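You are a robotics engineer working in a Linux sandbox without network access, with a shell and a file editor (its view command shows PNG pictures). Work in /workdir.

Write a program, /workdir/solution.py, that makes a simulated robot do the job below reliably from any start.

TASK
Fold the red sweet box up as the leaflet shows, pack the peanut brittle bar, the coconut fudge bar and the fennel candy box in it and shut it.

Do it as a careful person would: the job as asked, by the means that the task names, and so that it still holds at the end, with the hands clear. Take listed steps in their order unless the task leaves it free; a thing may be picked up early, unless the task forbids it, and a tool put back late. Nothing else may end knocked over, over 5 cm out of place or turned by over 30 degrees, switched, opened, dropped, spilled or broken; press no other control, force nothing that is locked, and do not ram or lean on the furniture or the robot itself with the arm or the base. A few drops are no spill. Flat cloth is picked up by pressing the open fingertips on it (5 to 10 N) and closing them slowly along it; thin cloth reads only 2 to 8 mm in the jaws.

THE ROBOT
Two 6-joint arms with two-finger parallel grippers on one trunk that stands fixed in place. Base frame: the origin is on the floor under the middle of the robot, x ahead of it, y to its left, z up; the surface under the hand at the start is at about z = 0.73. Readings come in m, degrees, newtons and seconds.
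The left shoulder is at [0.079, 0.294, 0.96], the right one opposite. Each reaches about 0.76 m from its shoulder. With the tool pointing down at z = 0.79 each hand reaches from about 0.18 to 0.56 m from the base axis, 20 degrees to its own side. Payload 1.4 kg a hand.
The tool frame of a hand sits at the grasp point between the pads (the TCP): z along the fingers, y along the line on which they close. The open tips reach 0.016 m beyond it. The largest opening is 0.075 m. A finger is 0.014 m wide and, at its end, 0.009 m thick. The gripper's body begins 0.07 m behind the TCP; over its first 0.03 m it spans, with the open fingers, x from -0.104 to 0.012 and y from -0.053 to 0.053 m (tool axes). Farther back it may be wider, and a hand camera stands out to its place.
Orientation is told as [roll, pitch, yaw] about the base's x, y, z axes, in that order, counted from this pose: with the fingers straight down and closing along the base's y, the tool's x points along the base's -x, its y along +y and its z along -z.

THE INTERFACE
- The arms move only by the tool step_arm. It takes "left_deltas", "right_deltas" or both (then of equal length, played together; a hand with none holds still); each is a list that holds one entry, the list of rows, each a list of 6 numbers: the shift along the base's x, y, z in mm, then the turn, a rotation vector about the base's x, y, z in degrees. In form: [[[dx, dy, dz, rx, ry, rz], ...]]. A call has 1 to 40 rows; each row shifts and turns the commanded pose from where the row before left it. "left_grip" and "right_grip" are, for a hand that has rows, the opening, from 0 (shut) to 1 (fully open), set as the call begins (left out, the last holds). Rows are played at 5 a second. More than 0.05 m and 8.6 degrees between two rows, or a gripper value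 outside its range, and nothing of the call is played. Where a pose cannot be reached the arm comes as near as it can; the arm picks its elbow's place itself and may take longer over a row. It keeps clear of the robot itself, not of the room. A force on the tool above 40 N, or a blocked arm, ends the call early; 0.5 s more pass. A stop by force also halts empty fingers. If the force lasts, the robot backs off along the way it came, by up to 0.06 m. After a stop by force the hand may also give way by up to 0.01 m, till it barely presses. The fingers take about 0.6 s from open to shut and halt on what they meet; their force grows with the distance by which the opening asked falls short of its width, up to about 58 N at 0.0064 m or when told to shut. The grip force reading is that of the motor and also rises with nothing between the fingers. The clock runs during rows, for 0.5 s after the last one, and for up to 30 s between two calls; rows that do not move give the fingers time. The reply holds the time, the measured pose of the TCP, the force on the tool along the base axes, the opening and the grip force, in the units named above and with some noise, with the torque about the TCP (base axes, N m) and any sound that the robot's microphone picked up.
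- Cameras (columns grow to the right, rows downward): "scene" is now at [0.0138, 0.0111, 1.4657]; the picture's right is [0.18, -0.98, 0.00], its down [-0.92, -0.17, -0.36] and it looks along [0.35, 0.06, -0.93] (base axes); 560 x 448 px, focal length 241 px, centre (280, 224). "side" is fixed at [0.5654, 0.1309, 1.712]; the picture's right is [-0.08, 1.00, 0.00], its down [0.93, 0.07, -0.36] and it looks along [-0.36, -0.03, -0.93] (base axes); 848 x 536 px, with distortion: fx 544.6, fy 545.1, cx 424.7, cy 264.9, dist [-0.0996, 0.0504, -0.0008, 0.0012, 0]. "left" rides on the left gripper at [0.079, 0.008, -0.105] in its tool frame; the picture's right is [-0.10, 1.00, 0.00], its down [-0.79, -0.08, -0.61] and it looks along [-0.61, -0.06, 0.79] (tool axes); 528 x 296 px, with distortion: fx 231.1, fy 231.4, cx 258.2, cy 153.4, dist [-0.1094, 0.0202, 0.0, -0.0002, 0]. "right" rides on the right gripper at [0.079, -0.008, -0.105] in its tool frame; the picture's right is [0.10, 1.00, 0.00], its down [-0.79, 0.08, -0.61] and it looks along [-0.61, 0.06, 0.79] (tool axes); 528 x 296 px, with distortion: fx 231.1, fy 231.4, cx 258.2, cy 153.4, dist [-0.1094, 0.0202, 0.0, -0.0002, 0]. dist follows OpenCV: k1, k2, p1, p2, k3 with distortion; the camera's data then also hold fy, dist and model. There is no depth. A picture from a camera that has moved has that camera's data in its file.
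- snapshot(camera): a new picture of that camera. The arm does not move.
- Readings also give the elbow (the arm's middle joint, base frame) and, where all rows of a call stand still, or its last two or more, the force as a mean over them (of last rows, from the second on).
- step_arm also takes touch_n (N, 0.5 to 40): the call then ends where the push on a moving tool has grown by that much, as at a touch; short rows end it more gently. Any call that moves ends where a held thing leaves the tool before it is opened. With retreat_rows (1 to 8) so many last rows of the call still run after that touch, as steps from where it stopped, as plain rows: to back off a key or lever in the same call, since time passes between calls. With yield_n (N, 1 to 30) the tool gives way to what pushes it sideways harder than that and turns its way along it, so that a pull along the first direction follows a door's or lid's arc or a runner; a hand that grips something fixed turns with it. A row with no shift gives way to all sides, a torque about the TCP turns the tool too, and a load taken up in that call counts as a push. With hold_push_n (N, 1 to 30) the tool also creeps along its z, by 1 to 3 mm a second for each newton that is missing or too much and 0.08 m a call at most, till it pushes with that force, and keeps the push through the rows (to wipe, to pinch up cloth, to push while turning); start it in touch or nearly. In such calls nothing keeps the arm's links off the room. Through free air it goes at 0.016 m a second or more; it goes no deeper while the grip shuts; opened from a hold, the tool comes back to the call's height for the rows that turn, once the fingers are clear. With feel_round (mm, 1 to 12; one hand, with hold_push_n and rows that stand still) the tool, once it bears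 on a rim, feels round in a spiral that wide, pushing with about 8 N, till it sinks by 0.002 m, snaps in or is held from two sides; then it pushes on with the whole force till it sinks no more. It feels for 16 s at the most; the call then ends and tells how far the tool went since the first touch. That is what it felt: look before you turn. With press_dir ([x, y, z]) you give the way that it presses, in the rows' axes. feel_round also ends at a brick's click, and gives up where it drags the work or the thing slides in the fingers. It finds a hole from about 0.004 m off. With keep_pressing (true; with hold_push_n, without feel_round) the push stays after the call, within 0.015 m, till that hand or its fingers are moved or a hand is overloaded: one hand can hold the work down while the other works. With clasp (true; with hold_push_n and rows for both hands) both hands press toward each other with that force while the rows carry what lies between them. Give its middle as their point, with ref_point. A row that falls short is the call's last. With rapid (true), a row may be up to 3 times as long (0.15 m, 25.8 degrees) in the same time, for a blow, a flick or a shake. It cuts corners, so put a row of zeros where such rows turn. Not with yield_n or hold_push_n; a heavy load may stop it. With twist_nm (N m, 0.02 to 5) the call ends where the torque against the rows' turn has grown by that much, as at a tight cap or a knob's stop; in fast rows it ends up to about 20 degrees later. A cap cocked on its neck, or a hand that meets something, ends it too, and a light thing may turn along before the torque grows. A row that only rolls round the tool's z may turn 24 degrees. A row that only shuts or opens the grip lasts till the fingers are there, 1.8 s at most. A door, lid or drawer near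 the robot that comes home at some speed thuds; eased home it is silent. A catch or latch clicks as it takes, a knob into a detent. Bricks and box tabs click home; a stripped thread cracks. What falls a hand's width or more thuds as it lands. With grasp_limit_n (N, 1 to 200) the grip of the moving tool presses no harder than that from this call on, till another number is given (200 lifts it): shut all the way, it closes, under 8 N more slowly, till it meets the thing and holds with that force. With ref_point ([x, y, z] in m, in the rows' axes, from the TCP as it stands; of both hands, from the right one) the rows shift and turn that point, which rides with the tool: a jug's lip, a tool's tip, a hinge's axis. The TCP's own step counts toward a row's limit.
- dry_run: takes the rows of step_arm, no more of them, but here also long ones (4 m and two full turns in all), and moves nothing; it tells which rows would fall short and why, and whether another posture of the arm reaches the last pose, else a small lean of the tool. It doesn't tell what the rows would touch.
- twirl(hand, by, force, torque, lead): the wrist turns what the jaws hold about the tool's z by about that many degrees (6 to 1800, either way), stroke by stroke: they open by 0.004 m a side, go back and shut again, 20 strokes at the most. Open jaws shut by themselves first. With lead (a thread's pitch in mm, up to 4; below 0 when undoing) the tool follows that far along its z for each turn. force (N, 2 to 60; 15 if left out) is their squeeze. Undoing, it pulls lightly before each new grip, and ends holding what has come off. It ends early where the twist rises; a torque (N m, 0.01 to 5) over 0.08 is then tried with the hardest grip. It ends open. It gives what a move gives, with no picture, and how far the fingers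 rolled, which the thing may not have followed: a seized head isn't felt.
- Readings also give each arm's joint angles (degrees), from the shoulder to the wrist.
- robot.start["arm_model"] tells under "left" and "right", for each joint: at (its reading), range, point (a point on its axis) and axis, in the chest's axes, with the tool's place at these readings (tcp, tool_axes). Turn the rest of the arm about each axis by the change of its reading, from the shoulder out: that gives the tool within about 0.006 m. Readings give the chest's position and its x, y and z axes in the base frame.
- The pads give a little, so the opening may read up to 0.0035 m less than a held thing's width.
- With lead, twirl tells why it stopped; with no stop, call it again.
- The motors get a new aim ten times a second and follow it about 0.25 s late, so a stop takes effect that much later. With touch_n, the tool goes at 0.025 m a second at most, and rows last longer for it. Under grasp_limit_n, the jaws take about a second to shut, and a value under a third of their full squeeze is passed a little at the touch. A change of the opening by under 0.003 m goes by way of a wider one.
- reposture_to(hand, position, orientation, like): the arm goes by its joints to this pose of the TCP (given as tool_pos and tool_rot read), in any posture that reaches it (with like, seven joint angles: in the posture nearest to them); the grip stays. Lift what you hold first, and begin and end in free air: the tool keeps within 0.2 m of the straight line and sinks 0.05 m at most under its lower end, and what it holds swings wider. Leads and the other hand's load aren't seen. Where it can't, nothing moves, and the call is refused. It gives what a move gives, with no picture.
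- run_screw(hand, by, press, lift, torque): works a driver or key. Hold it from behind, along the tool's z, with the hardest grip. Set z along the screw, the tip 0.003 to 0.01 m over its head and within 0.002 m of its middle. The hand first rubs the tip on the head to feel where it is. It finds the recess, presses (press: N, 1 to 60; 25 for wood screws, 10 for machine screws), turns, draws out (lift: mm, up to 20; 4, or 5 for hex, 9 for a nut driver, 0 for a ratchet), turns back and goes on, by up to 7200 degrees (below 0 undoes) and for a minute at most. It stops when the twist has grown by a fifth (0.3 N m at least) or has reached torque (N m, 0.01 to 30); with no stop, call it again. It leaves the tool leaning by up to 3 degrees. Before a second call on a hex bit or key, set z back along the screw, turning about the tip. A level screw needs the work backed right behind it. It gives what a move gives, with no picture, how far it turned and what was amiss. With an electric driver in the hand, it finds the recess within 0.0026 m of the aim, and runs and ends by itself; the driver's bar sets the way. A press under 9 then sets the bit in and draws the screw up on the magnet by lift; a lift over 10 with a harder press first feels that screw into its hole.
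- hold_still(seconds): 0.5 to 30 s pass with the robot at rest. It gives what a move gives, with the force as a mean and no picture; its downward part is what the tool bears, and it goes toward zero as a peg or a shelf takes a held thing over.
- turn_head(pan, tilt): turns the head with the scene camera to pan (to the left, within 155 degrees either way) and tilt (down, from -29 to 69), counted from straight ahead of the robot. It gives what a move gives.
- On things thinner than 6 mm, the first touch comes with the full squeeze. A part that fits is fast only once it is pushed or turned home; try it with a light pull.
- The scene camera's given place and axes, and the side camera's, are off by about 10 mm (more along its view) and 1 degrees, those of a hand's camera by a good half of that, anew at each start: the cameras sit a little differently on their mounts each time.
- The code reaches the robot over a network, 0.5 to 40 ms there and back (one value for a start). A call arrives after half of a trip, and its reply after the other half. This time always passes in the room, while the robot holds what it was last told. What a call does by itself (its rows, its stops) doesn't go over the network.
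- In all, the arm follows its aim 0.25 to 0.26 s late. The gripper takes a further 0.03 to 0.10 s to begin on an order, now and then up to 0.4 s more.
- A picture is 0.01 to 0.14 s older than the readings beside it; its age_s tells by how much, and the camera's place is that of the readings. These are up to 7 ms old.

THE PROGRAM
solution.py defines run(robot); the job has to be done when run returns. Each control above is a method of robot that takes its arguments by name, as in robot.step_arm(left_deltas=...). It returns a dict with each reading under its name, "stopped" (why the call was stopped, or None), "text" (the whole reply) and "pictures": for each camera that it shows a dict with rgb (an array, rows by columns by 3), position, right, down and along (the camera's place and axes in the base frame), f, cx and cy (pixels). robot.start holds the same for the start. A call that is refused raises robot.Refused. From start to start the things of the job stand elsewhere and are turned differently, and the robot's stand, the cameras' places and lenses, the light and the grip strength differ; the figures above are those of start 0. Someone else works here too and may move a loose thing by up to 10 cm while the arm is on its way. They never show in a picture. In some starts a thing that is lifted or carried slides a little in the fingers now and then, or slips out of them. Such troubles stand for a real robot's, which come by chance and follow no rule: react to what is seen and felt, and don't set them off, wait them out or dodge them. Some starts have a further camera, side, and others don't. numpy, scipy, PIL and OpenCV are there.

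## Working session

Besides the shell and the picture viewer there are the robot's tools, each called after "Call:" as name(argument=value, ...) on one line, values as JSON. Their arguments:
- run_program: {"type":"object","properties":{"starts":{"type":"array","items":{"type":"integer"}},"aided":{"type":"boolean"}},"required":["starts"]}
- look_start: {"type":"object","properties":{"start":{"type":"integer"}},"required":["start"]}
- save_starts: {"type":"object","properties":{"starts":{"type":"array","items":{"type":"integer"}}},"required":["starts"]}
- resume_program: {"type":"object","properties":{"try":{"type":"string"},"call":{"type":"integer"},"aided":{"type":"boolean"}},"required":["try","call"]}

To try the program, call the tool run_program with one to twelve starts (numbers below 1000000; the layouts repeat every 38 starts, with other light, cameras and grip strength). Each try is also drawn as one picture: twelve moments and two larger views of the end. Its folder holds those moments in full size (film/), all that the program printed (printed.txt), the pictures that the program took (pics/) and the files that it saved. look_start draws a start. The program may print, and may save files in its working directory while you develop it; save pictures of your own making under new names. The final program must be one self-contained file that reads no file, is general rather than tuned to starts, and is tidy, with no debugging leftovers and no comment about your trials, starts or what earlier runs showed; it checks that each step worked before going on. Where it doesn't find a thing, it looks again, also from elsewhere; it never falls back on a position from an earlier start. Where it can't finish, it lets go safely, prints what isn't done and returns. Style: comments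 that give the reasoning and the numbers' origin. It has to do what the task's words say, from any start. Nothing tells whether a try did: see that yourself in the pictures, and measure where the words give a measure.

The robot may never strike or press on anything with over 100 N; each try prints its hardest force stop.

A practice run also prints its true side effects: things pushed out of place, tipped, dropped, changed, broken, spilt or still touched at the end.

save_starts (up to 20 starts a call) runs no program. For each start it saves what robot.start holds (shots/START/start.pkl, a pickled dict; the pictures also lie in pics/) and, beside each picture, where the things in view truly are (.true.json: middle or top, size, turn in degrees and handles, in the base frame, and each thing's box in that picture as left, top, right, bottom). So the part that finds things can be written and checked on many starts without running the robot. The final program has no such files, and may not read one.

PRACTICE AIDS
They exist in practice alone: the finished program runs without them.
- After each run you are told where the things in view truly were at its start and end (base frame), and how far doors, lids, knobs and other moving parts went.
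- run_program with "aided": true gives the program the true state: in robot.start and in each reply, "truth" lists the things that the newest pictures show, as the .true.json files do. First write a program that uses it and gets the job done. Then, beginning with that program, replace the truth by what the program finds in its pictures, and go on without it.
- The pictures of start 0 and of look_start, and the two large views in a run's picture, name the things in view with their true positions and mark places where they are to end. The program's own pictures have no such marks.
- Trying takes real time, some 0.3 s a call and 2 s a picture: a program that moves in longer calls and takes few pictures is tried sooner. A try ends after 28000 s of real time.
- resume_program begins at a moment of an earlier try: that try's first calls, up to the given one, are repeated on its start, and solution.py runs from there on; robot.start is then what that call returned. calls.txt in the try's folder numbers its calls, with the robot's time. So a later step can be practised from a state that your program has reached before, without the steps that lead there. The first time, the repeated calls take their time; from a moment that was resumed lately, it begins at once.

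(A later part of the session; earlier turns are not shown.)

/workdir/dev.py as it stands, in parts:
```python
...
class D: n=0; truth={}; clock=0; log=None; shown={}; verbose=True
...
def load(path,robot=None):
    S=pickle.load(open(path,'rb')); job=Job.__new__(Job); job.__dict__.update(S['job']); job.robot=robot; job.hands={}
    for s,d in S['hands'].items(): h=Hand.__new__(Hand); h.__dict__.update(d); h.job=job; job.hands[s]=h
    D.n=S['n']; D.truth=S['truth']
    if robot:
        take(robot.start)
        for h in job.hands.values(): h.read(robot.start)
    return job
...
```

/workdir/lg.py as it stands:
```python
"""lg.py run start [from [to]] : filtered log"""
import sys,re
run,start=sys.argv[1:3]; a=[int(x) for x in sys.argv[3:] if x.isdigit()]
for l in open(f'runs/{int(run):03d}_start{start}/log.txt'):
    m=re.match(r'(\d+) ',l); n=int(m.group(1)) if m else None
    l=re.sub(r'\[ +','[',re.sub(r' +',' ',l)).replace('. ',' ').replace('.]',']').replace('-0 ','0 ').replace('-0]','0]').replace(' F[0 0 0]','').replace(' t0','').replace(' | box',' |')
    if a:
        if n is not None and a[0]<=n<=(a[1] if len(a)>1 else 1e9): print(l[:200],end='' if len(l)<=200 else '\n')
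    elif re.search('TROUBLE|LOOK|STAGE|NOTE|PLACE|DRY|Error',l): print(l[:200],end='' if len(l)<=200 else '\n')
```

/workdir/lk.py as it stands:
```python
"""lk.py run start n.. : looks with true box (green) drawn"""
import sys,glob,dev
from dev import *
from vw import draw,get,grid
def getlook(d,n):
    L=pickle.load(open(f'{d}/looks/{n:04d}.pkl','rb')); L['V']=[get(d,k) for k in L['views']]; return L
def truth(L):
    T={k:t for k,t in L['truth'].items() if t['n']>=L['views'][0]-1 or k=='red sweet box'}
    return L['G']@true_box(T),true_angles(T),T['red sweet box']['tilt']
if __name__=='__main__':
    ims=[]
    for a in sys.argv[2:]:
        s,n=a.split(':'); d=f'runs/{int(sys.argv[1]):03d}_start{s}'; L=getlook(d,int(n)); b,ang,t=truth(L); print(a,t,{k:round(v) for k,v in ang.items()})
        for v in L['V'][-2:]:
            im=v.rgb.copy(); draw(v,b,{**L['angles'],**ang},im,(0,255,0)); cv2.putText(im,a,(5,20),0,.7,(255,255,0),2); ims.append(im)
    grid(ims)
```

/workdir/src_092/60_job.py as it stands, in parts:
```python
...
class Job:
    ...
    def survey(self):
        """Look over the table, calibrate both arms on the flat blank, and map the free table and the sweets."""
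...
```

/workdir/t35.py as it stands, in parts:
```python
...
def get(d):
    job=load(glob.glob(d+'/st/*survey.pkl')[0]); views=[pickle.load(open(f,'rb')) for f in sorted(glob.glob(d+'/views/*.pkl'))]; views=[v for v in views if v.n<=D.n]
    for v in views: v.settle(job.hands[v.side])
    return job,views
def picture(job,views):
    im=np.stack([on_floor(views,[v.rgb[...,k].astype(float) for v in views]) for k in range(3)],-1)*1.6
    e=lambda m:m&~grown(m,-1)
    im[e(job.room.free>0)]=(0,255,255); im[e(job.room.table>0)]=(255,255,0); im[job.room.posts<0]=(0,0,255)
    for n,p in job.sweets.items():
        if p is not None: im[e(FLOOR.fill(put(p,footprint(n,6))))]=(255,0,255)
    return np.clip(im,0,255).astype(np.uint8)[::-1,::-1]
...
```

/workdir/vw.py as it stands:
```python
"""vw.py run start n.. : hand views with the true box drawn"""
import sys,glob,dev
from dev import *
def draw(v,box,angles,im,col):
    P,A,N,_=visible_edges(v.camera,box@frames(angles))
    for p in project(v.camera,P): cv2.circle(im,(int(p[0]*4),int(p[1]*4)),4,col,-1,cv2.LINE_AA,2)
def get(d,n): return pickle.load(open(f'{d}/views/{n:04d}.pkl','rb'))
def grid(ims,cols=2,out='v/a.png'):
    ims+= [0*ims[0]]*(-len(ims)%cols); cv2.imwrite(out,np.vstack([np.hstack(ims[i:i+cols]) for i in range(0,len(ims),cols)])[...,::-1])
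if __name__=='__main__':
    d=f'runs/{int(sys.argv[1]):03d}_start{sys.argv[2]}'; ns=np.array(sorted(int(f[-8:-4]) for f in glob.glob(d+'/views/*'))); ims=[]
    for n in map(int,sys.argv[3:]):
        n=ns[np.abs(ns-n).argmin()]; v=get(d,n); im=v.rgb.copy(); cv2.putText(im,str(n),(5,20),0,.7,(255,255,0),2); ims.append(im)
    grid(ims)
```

```bash
cd /workdir; OMP_NUM_THREADS=1 python3 lk.py 92 28:123 28:138 28:176; python3 lg.py 92 28 109 131 | cut -c1-150; ls runs/092_start28 runs/092_start28/film
```

```text
28:123 0 {'front': 0, 'back': 0, 'lid': 0, 'flap': 0, 'front ear': 0, 'back ear': 0, 'outer': 0, 'top': 0, 'inner': 0, 'wing': 0, 'left front ear': 0, 'left back ear': 0, 'left outer': 1, 'left top': 0, 'left inner': 0, 'left wing': 0, 'base': 0}
28:138 0 {'front': 0, 'back': 0, 'lid': 0, 'flap': 0, 'front ear': 0, 'back ear': 0, 'outer': 0, 'top': 0, 'inner': 0, 'wing': 0, 'left front ear': 0, 'left back ear': 0, 'left outer': 1, 'left wing': 0, 'base': 0}
28:176 0 {'front': 0, 'back': 0, 'lid': 0, 'flap': 0, 'front ear': 0, 'back ear': 0, 'outer': 0, 'top': 0, 'inner': 0, 'wing': 0, 'left front ear': 0, 'left back ear': 0, 'left outer': 1, 'left top': 0, 'left inner': 0, 'left wing': 0, 'base': 0}
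109 111s SURVEY [9.3 0.4 0.5] [('peanut', array([0.6, -0.5, -0.1])), ('coconu', array([-4.8, 0.1, -1.1])), ('fennel', array([-0.6, -1.3, 1.2]))]
109 111s STAGE fold_front()
109 111s TRY fold_front() 1
111 125s travel:630 l [-341 -432 217] err[1 -1 2][0 0 0] w74.7 |[0 0 0]
113 129s travel:630 r [-206 67 28] err[0 -4 -2][0 0 0] w0.0 |[0 0 0.6]
114 130s shove:1622 r [-206 71 -1] err[1 0 -3][0 0 0] w0.0 |[0 0 0.6]
115 131s shove:1623 r [-206 71 -1] err[1 0 -2][0 0 0] F[0 0 -1] w0.0 |[0 0 0.6]
116 135s shove:1624 r [-190 -16 -1] err[-2 29 -2][5 -1 -1] F[0 0 -1] w0.0 |[25.1 -12.7 17.6]
117 136s shove:1626 r [-209 75 38] err[-4 7 3][0 0 -1] w0.0 |[9.8 19.9 -1.3]
119 140s travel:630 r [20 3 91] err[2 -1 1][0 0 0] w74.7 |[9.8 19.9 -1 ]
120 140s LOOK 1v 161 0.90 0.007 cpu2.5 [303.9 -181.9 253.9] err [-0.4 -1.3 0 ] {} 
122 148s travel:630 r [-53 150 156] err[2 -1 1][0 0 1] w74.7 |[0.4 1.3 0 ]
123 148s LOOK 2v 304 0.87 0.007 cpu3.9 [303.9 -181.9 253.9] err [0.3 -0.7 0 ] {} 
123 148s TRY fold_front() 2
125 157s travel:630 r [-24 314 27] err[1 0 -3][0 0 0] w0.1 |[-0.3 0.7 0 ]
126 158s shove:1622 r [-22 313 0] err[3 -1 -2][0 0 0] w0.1 |[-0.3 0.7 0 ]
127 158s shove:1623 r [-23 314 -2] err[2 -1 -2][0 0 0] F[0 0 -1] w0.1 |[-0.3 0.7 0 ]
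128 161s shove:1624 r [-40 293 -1] err[1 3 -1][1 -1 0] F[0 0 -1] w0.1 |[1.8 -10.1 1.8]
129 162s shove:1626 r [-26 311 38] err[0 1 3][1 0 0] w0.1 |[1.8 3.1 -1 ]
131 168s travel:630 r [56 47 115] err[0 -1 -1][0 0 0] w75.0 |[1.8 3.1 -1 ]
runs/092_start28:
calls.txt
film
film.png
log.txt
looks
pics
printed.txt
solution.py
st
views

runs/092_start28/film:
00_0s.png
01_43s.png
02_72s.png
03_119s.png
04_180s.png
05_269s.png
06_345s.png
07_479s.png
08_680s.png
09_895s.png
10_1001s.png
11_1123s.png
```

View /workdir/v/a.png

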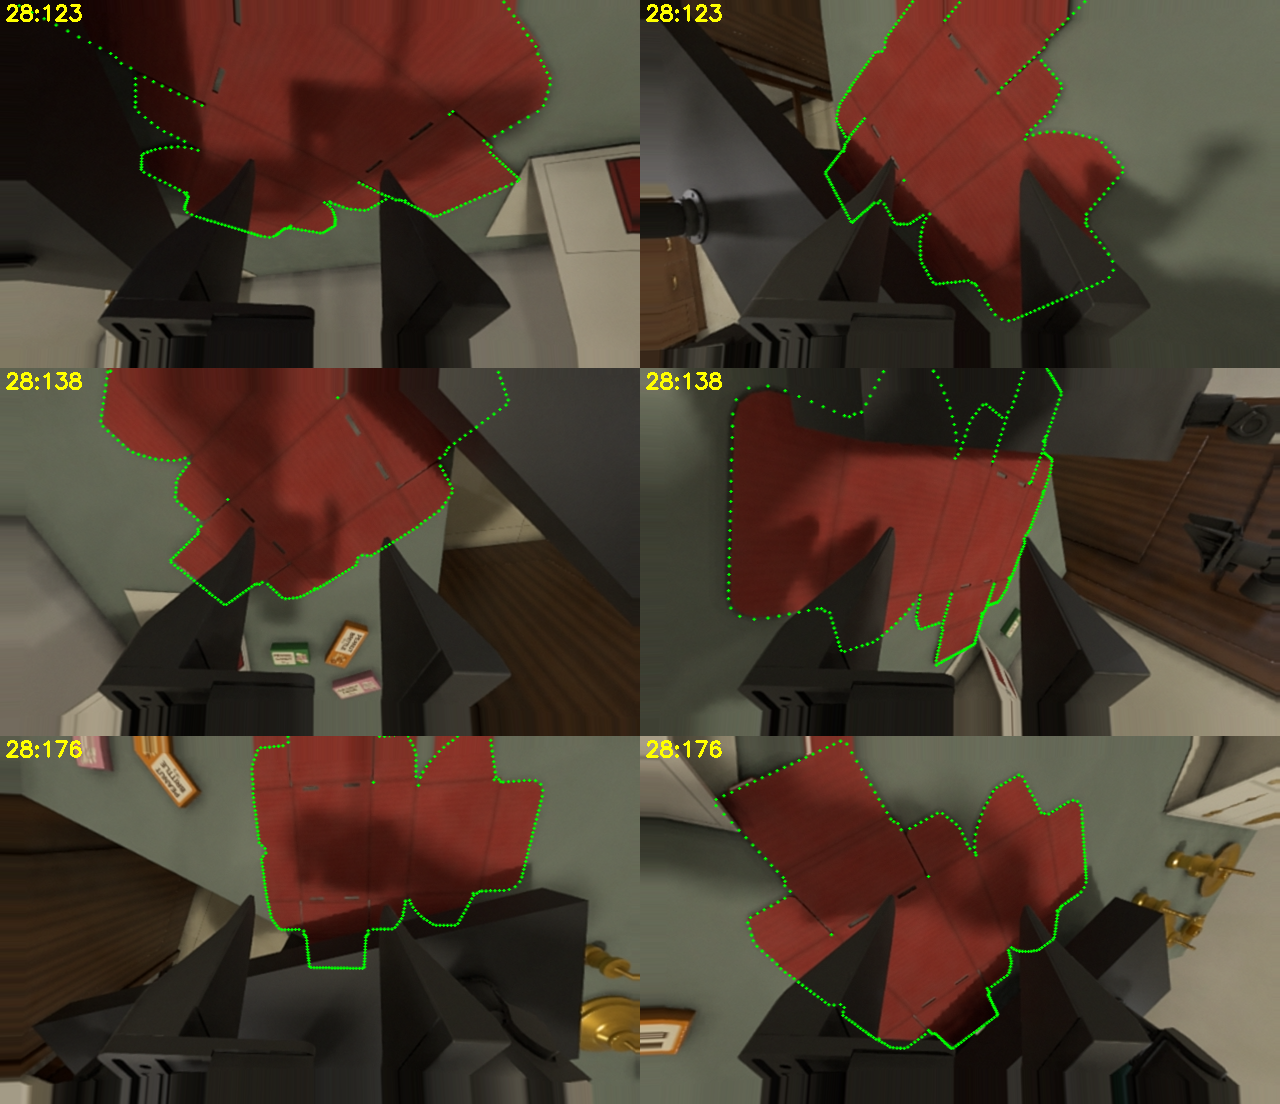

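```bash
cd /workdir; python3 lg.py 92 28 217 490 | grep -v UNSOUND | grep -E "shove:1624|shove:1626|TRY|NOTE|LOOK|play|transfer|TROUBLE|DRY" | cut -c1-150 | head -70; cat runs/092_start28/printed.txt | tail -12 | cut -c1-300
```

```text
217 433s LOOK 3v 443 0.82 0.011 cpu0.2 [304.8 -170.9 255.5] err [-0.6 -0.7 0 ] {} 
217 433s TRY fold_front() 3
222 443s shove:1624 r [-104 -24 3] err[60 60 2][12 -12 -1] F[0 0 -1] w0.4 |[69.5 -28.4 20 ]
223 444s shove:1626 r [-117 83 25] err[67 16 -10][4 -14 1] w0.4 Louter=3 base=3 |[43 0.3 -7.9] t3
241 494s LOOK 3v 384 0.77 0.010 cpu6.1 [267.9 -175.3 268 ] err [0.6 -1 0.1] {'top': -13} WRONG
241 494s TRY fold_front() 4
247 516s NOTE {'the right forearm leant on something, up to 11 N': ''}
247 516s shove:1624 r [-182 10 2] err[3 22 2][1 -1 -3] F[0 0 -1] w0.1 |[7.6 -1.7 10.4]
248 517s NOTE {'the right forearm leant on something, up to 11 N': ''}
248 517s shove:1626 r [-181 74 30] err[4 6 -5][0 -1 -1] w0.1 |[1.5 26.7 -3.5]
263 563s LOOK 4v 476 0.67 0.014 cpu12.5 [259.8 -172.3 -81.7] err [-0.3 -0.6 -0.2] {'inner': -48} WRONG
263 563s TRY fold_front() 5
268 587s shove:1624 r [-1 294 -1] err[2 5 -1][1 0 0] F[0 0 -1] w0.0 |[0.6 -12.5 1.8]
269 588s shove:1626 r [12 312 36] err[2 2 1][0 0 0] w0.0 |[2.1 3.4 -0.5]
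284 624s LOOK 4v 489 0.66 0.012 cpu10.6 [257.7 -158.4 -80.6] err [0 -0.4 0 ] {'inner': -48} WRONG
284 624s TRY fold_front() 6
291 650s shove:1624 l [28 -134 1] err[-9 -19 1][-4 2 0] F[0 0 -1] w0.0 |[0 0.4 0.2]
292 651s shove:1626 l [24 -140 34] err[-1 -3 -1][-1 1 0] w0.0 |[5.3 -12.8 3.2]
295 655s LOOK 1v 170 0.83 0.004 cpu1.4 [258.7 -160.4 -79.9] err [0.7 -0.6 -0.4] {} 
295 655s TRY fold_front() 7
300 667s shove:1624 l [26 -134 2] err[-11 -19 2][-4 2 0] F[0 0 -1] w0.0 |[-0.7 0.6 0.4]
301 668s shove:1626 l [25 -139 35] err[0 -3 0][0 1 0] w0.0 |[5.5 -13.8 2.9]
304 672s LOOK 1v 189 0.82 0.005 cpu0.7 [258.7 -161.4 -79.9] err [0.7 -0.4 0 ] {'outer': 13} WRONG
304 672s TRY fold_front() 8
309 684s shove:1624 l [28 -134 2] err[-8 -19 2][-4 2 0] F[0 0 -1] w0.3 |[-0.7 0.4 0.2]
310 685s shove:1626 l [25 -140 37] err[0 -3 2][0 0 0] w0.3 |[4.5 -13.8 2.9]
313 689s LOOK 1v 183 0.79 0.006 cpu0.7 [259.8 -162.3 -79.4] err [0.9 -0.4 -0.4] {'outer': 14} WRONG
313 689s TRY fold_front() 9
318 700s shove:1624 l [29 -132 2] err[-8 -17 2][-4 2 0] F[0 0 -1] w0.1 |[-1.6 2.5 0.7]
319 702s shove:1626 l [24 -138 35] err[-1 -2 0][0 0 0] w0.1 |[3.9 -8.8 3.9]
322 706s LOOK 1v 198 0.74 0.009 cpu1.3 [261.8 -168.3 -78.5] err [0.6 -0.1 -0.1] {'outer': 12} WRONG
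322 706s TRY fold_front() 10
342 736s transfer:1693 l [261 -171 27] err[-4 0 0][0 0 0] w64.2 |[-0.6 0 0.1]
343 737s transfer:1694 l [262 -176 2] err[-3 -5 0][-1 1 0] w63.9 |[-0.6 0 0.1]
344 739s transfer:1695 l [269 -169 3] err[4 2 0][0 0 0] w41.9 |[-0.6 0 0.1]
345 740s transfer:1696 l [266 -171 46] err[1 0 -1][0 0 0] w41.9 |[-0.6 0 0.1]
348 744s transfer:1703 l [282 -298 17] err[-1 0 -1][0 0 0] w41.9 |[-0.6 0 0.1]
349 745s transfer:1704 l [282 -298 3] err[-1 0 1][0 0 0] w41.9 |[-0.6 0 0.1]
350 746s transfer:1713 l [282 -299 3] err[-2 0 1][0 0 0] w60.4 |[-0.6 0 0.1]
351 748s transfer:1714 l [284 -301 73] err[1 -3 1][0 0 0] w60.4 |[-0.6 0 0.1]
383 843s TROUBLE Trouble('the box does not look as it should') ['look:1319']
415 943s TROUBLE Trouble('the box does not look as it should') ['look:1319']
447 1055s TROUBLE Trouble('the box does not look as it should') ['look:1319']
470 1117s LOOK 4v 458 0.75 0.014 cpu2.0 [261.8 -168.3 -78.5] err [-0.2 0 0.2] {'outer': 12, 'top': -13} WRONG
470 1117s TRY fold_front() 11
471 1117s DRY right hand would fall short: row 19, 20, 21, 22 (row 19: the arm would meet the robot's body; short by 0.012 m and 10.0 degrees; no clea
472 1117s DRY right hand would fall short: row 21, 22 (row 21: the arm would meet the robot's body; short by 0.013 m and 9.0 degrees; no clear posture
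473 1117s DRY right hand would fall short: row 21, 22 (row 21: the arm would meet the robot's body; short by 0.015 m and 13.0 degrees; no clear postur
474 1117s DRY right hand would fall short: row 20, 21, 22 (row 20: the arm would meet the robot's body; short by 0.006 m and 5.0 degrees; no clear pos
475 1117s DRY right hand would fall short: row 21, 22 (row 21: the arm would meet the robot's body; short by 0.003 m and 2.0 degrees; no clear posture
476 1117s DRY right hand would fall short: row 21, 22 (row 21: the arm would meet the robot's body; short by 0.014 m and 8.0 degrees; no clear posture
477 1117s DRY right hand would fall short: row 21, 22 (row 21: the arm would meet the robot's body; short by 0.01 m and 6.0 degrees; no clear posture 
478 1117s DRY right hand would fall short: row 22 (row 22: the arm would meet the robot's body; short by 0.024 m and 9.0 degrees; no clear posture rea
479 1117s DRY right hand would fall short: row 21, 22 (row 21: the arm would meet the robot's body; short by 0.019 m and 13.0 degrees; no clear postur
480 1117s DRY right hand would fall short: row 22 (row 22: the arm would meet the robot's body; short by 0.03 m and 15.0 degrees; no clear posture rea
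481 1117s DRY right hand would fall short: row 21, 22 (row 21: the arm would meet the robot's body; short by 0.006 m and 3.0 degrees; no clear posture
481 1117s TROUBLE Blocked('the right hand finds no clear way') ['counted:128', 'fold_front:1924', 'lay_out:1635', 'shove:1620', 'travel:636']
survey():1 troubles 6
EXC 481 Enough('troubles') if D.troubles>D.most: raise Enough('troubles')
calls 481 clock 1117 real 1860 cpu 568
```

View /workdir/runs/092_start28/film.png

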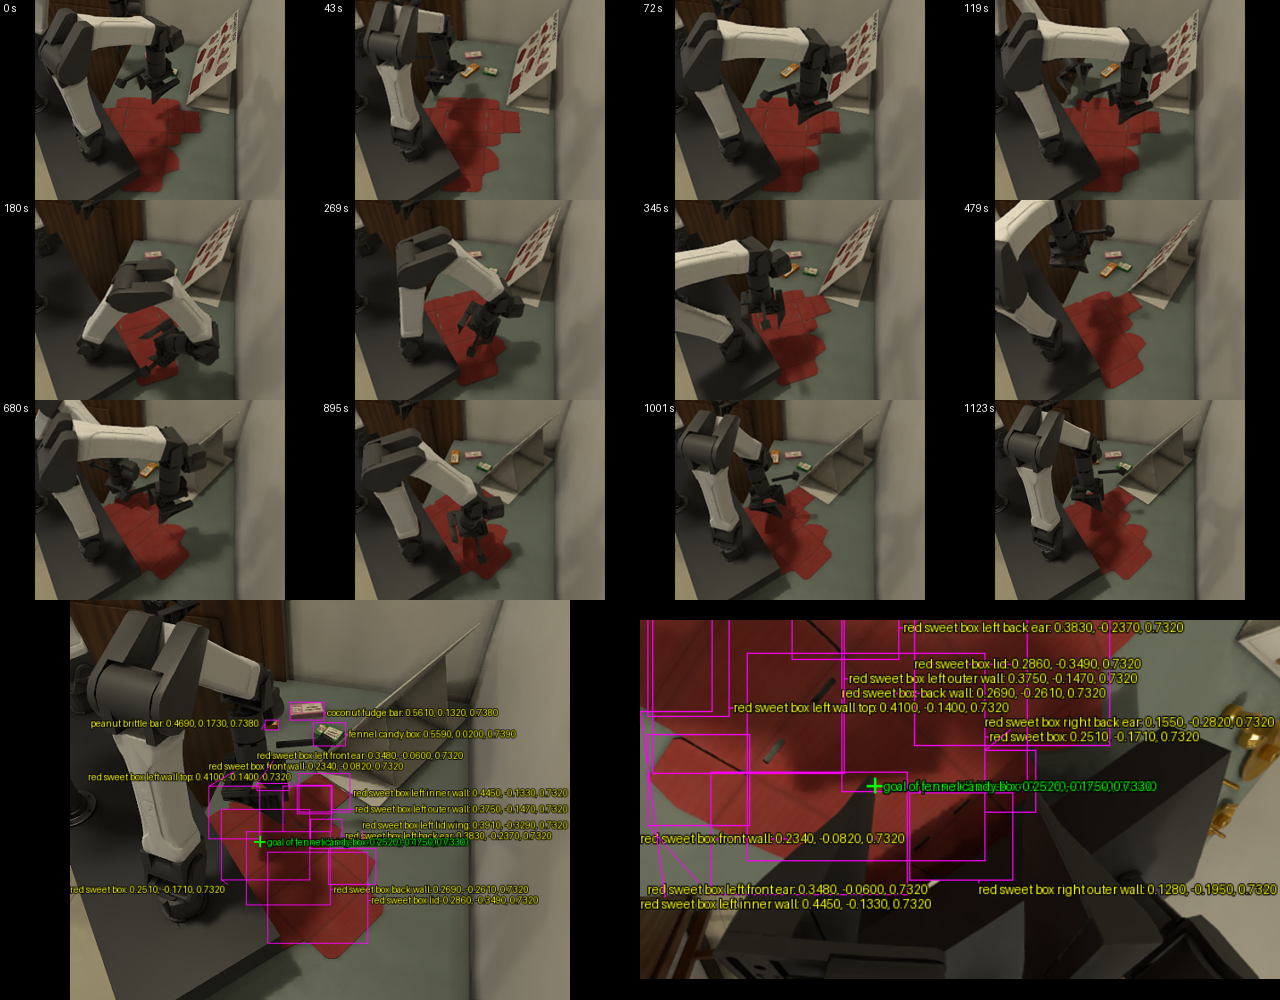

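```bash
cd /workdir; python3 lg.py 92 28 217 226 | cut -c1-170; cat t42.py; ls runs/092_start28/st; python3 - <<'E'
import pickle,sys
sys.path.insert(0,'/workdir')
import dev
from dev import *
job=load('runs/092_start28/st/0217.pkl')
print([k for k in D.truth if 'wall' not in k and 'ear' not in k])
for k in D.truth:
    if 'leaf' in k: print(D.truth[k])
E
```

```text
217 433s LOOK 3v 443 0.82 0.011 cpu0.2 [304.8 -170.9 255.5] err [-0.6 -0.7 0 ] {} 
217 433s TRY fold_front() 3
219 438s travel:630 r [-184 70 27] err[2 -2 -3][0 0 0] w0.4 |[0.6 0.7 0 ]
220 439s shove:1622 r [-183 72 0] err[3 0 -3][0 0 0] w0.4 |[0.6 0.7 0 ]
221 440s shove:1623 r [-183 72 -1] err[3 0 -1][0 -1 0] F[0 0 -1] w0.4 |[0.6 0.7 0 ]
222 443s shove:1624 r [-104 -24 3] err[60 60 2][12 -12 -1] F[0 0 -1] w0.4 |[69.5 -28.4 20 ]
223 444s shove:1626 r [-117 83 25] err[67 16 -10][4 -14 1] w0.4 Louter=3 base=3 |[43 0.3 -7.9] t3
225 449s travel:630 r [81 213 89] err[1 1 -1][1 0 0] w74.5 Louter=0 base=0 |[34.4 56.7 -15.4]
226 449s LOOK 1v 144 0.60 0.056 UNSOUND cpu1.6 [267.9 -175.3 268 ] err [-0.5 0.7 -0.4] {} 
from t35 import *
ims=[]
for d in sys.argv[1:]:
    job,views=get('runs/'+d)
    job.room.survey(views,job.tints,[put(job.box,o) for o in OUTLINES]+[put(p,footprint(n)) for n,p in job.sweets.items() if p is not None])
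    im=picture(job,views)[50:,30:-30].copy(); cv2.putText(im,d,(5,15),0,.5,(255,255,255),1); ims.append(cv2.resize(im,None,fx=2,fy=2))
from vw import grid
grid(ims,2)
0109.pkl
0109survey.pkl
0123.pkl
0217.pkl
0241.pkl
0263.pkl
0284.pkl
0295.pkl
0304.pkl
0313.pkl
0322.pkl
0470.pkl
['red sweet box', 'peanut brittle bar', 'inside', 'coconut fudge bar', 'fennel candy box', 'lid', 'left lid wing', 'right lid wing', 'tuck flap', 'leaflet', 'short lamp stem']
{'name': 'leaflet', 'centre': [0.735, -0.133, 0.863], 'size': [0.42, 0.193, 0.265], 'yaw': -146.0, 'tilt': 0, 'foot_top_z': [0.73, 0.995], 'n': 217}
```

```bash
cd /workdir; cat t35.py | head -40; cat > t61.py <<'E'
from t35 import *
import dev
d='runs/'+sys.argv[1]
job,views=get(d)
job=dev.load(sorted(glob.glob(d+'/st/*survey.pkl'))[-1])
T=dev.D.truth; t=T['leaflet']; print(t)
im=picture(job,views).copy(); s=4
im=cv2.resize(im,None,fx=s,fy=s); print(im.shape)
cv2.imwrite('v/a.png',im[:,:,::-1])
E
OMP_NUM_THREADS=1 python3 t42.py 092_start28 092_start31 092_start16 092_start0
```

```text
from dev import *
import built
np.set_printoptions(precision=2)
def get(d):
    job=load(glob.glob(d+'/st/*survey.pkl')[0]); views=[pickle.load(open(f,'rb')) for f in sorted(glob.glob(d+'/views/*.pkl'))]; views=[v for v in views if v.n<=D.n]
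    for v in views: v.settle(job.hands[v.side])
    return job,views
def picture(job,views):
    im=np.stack([on_floor(views,[v.rgb[...,k].astype(float) for v in views]) for k in range(3)],-1)*1.6
    e=lambda m:m&~grown(m,-1)
    im[e(job.room.free>0)]=(0,255,255); im[e(job.room.table>0)]=(255,255,0); im[job.room.posts<0]=(0,0,255)
    for n,p in job.sweets.items():
        if p is not None: im[e(FLOOR.fill(put(p,footprint(n,6))))]=(255,0,255)
    return np.clip(im,0,255).astype(np.uint8)[::-1,::-1]
if __name__=='__main__':
    job,views=get(sys.argv[1]); print(job.tints)
    for v in views:
        f=Fit([v],job.box,{},(40,40,25,5,5,8),slack=(0,0)); print(v.n,v.side,v.joints.round(),f.expected,f.matched,difference(f.box,job.box))
    G=job.box@inv(true_box())
    for n in SWEETS:
        (L,W,H),c=SWEETS[n]; T=G@true_sweet(n)
        for v in views:
            P=put(T,vector(*np.mgrid[-.6:.61:.05,-.66:.67:.11],0).reshape(-1,3)*(L,W,0)+Z*H); S=vector(*np.mgrid[-.6:.61:.05,-.66:.67:.11],0).reshape(-1,3)
            if v.sees(P).all():
                C=look_up(colours(v)-job.tints[v.side],project(v.camera,P)); lab=(np.abs(S[:,0]+.145)<.27)&(np.abs(S[:,1])<.35); ins=np.abs(S).max(1)<.5
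                print(n[:6],v.n,np.percentile(C[lab],[25,50,75],axis=0).T.ravel(),np.percentile(C[ins&~lab],[25,50,75],axis=0).T.ravel(),round(norm(v.camera[:3,3]-T[:3,3])))
    cv2.imwrite('v/a.png',cv2.resize(picture(job,views),None,fx=3,fy=3)[...,::-1])
```

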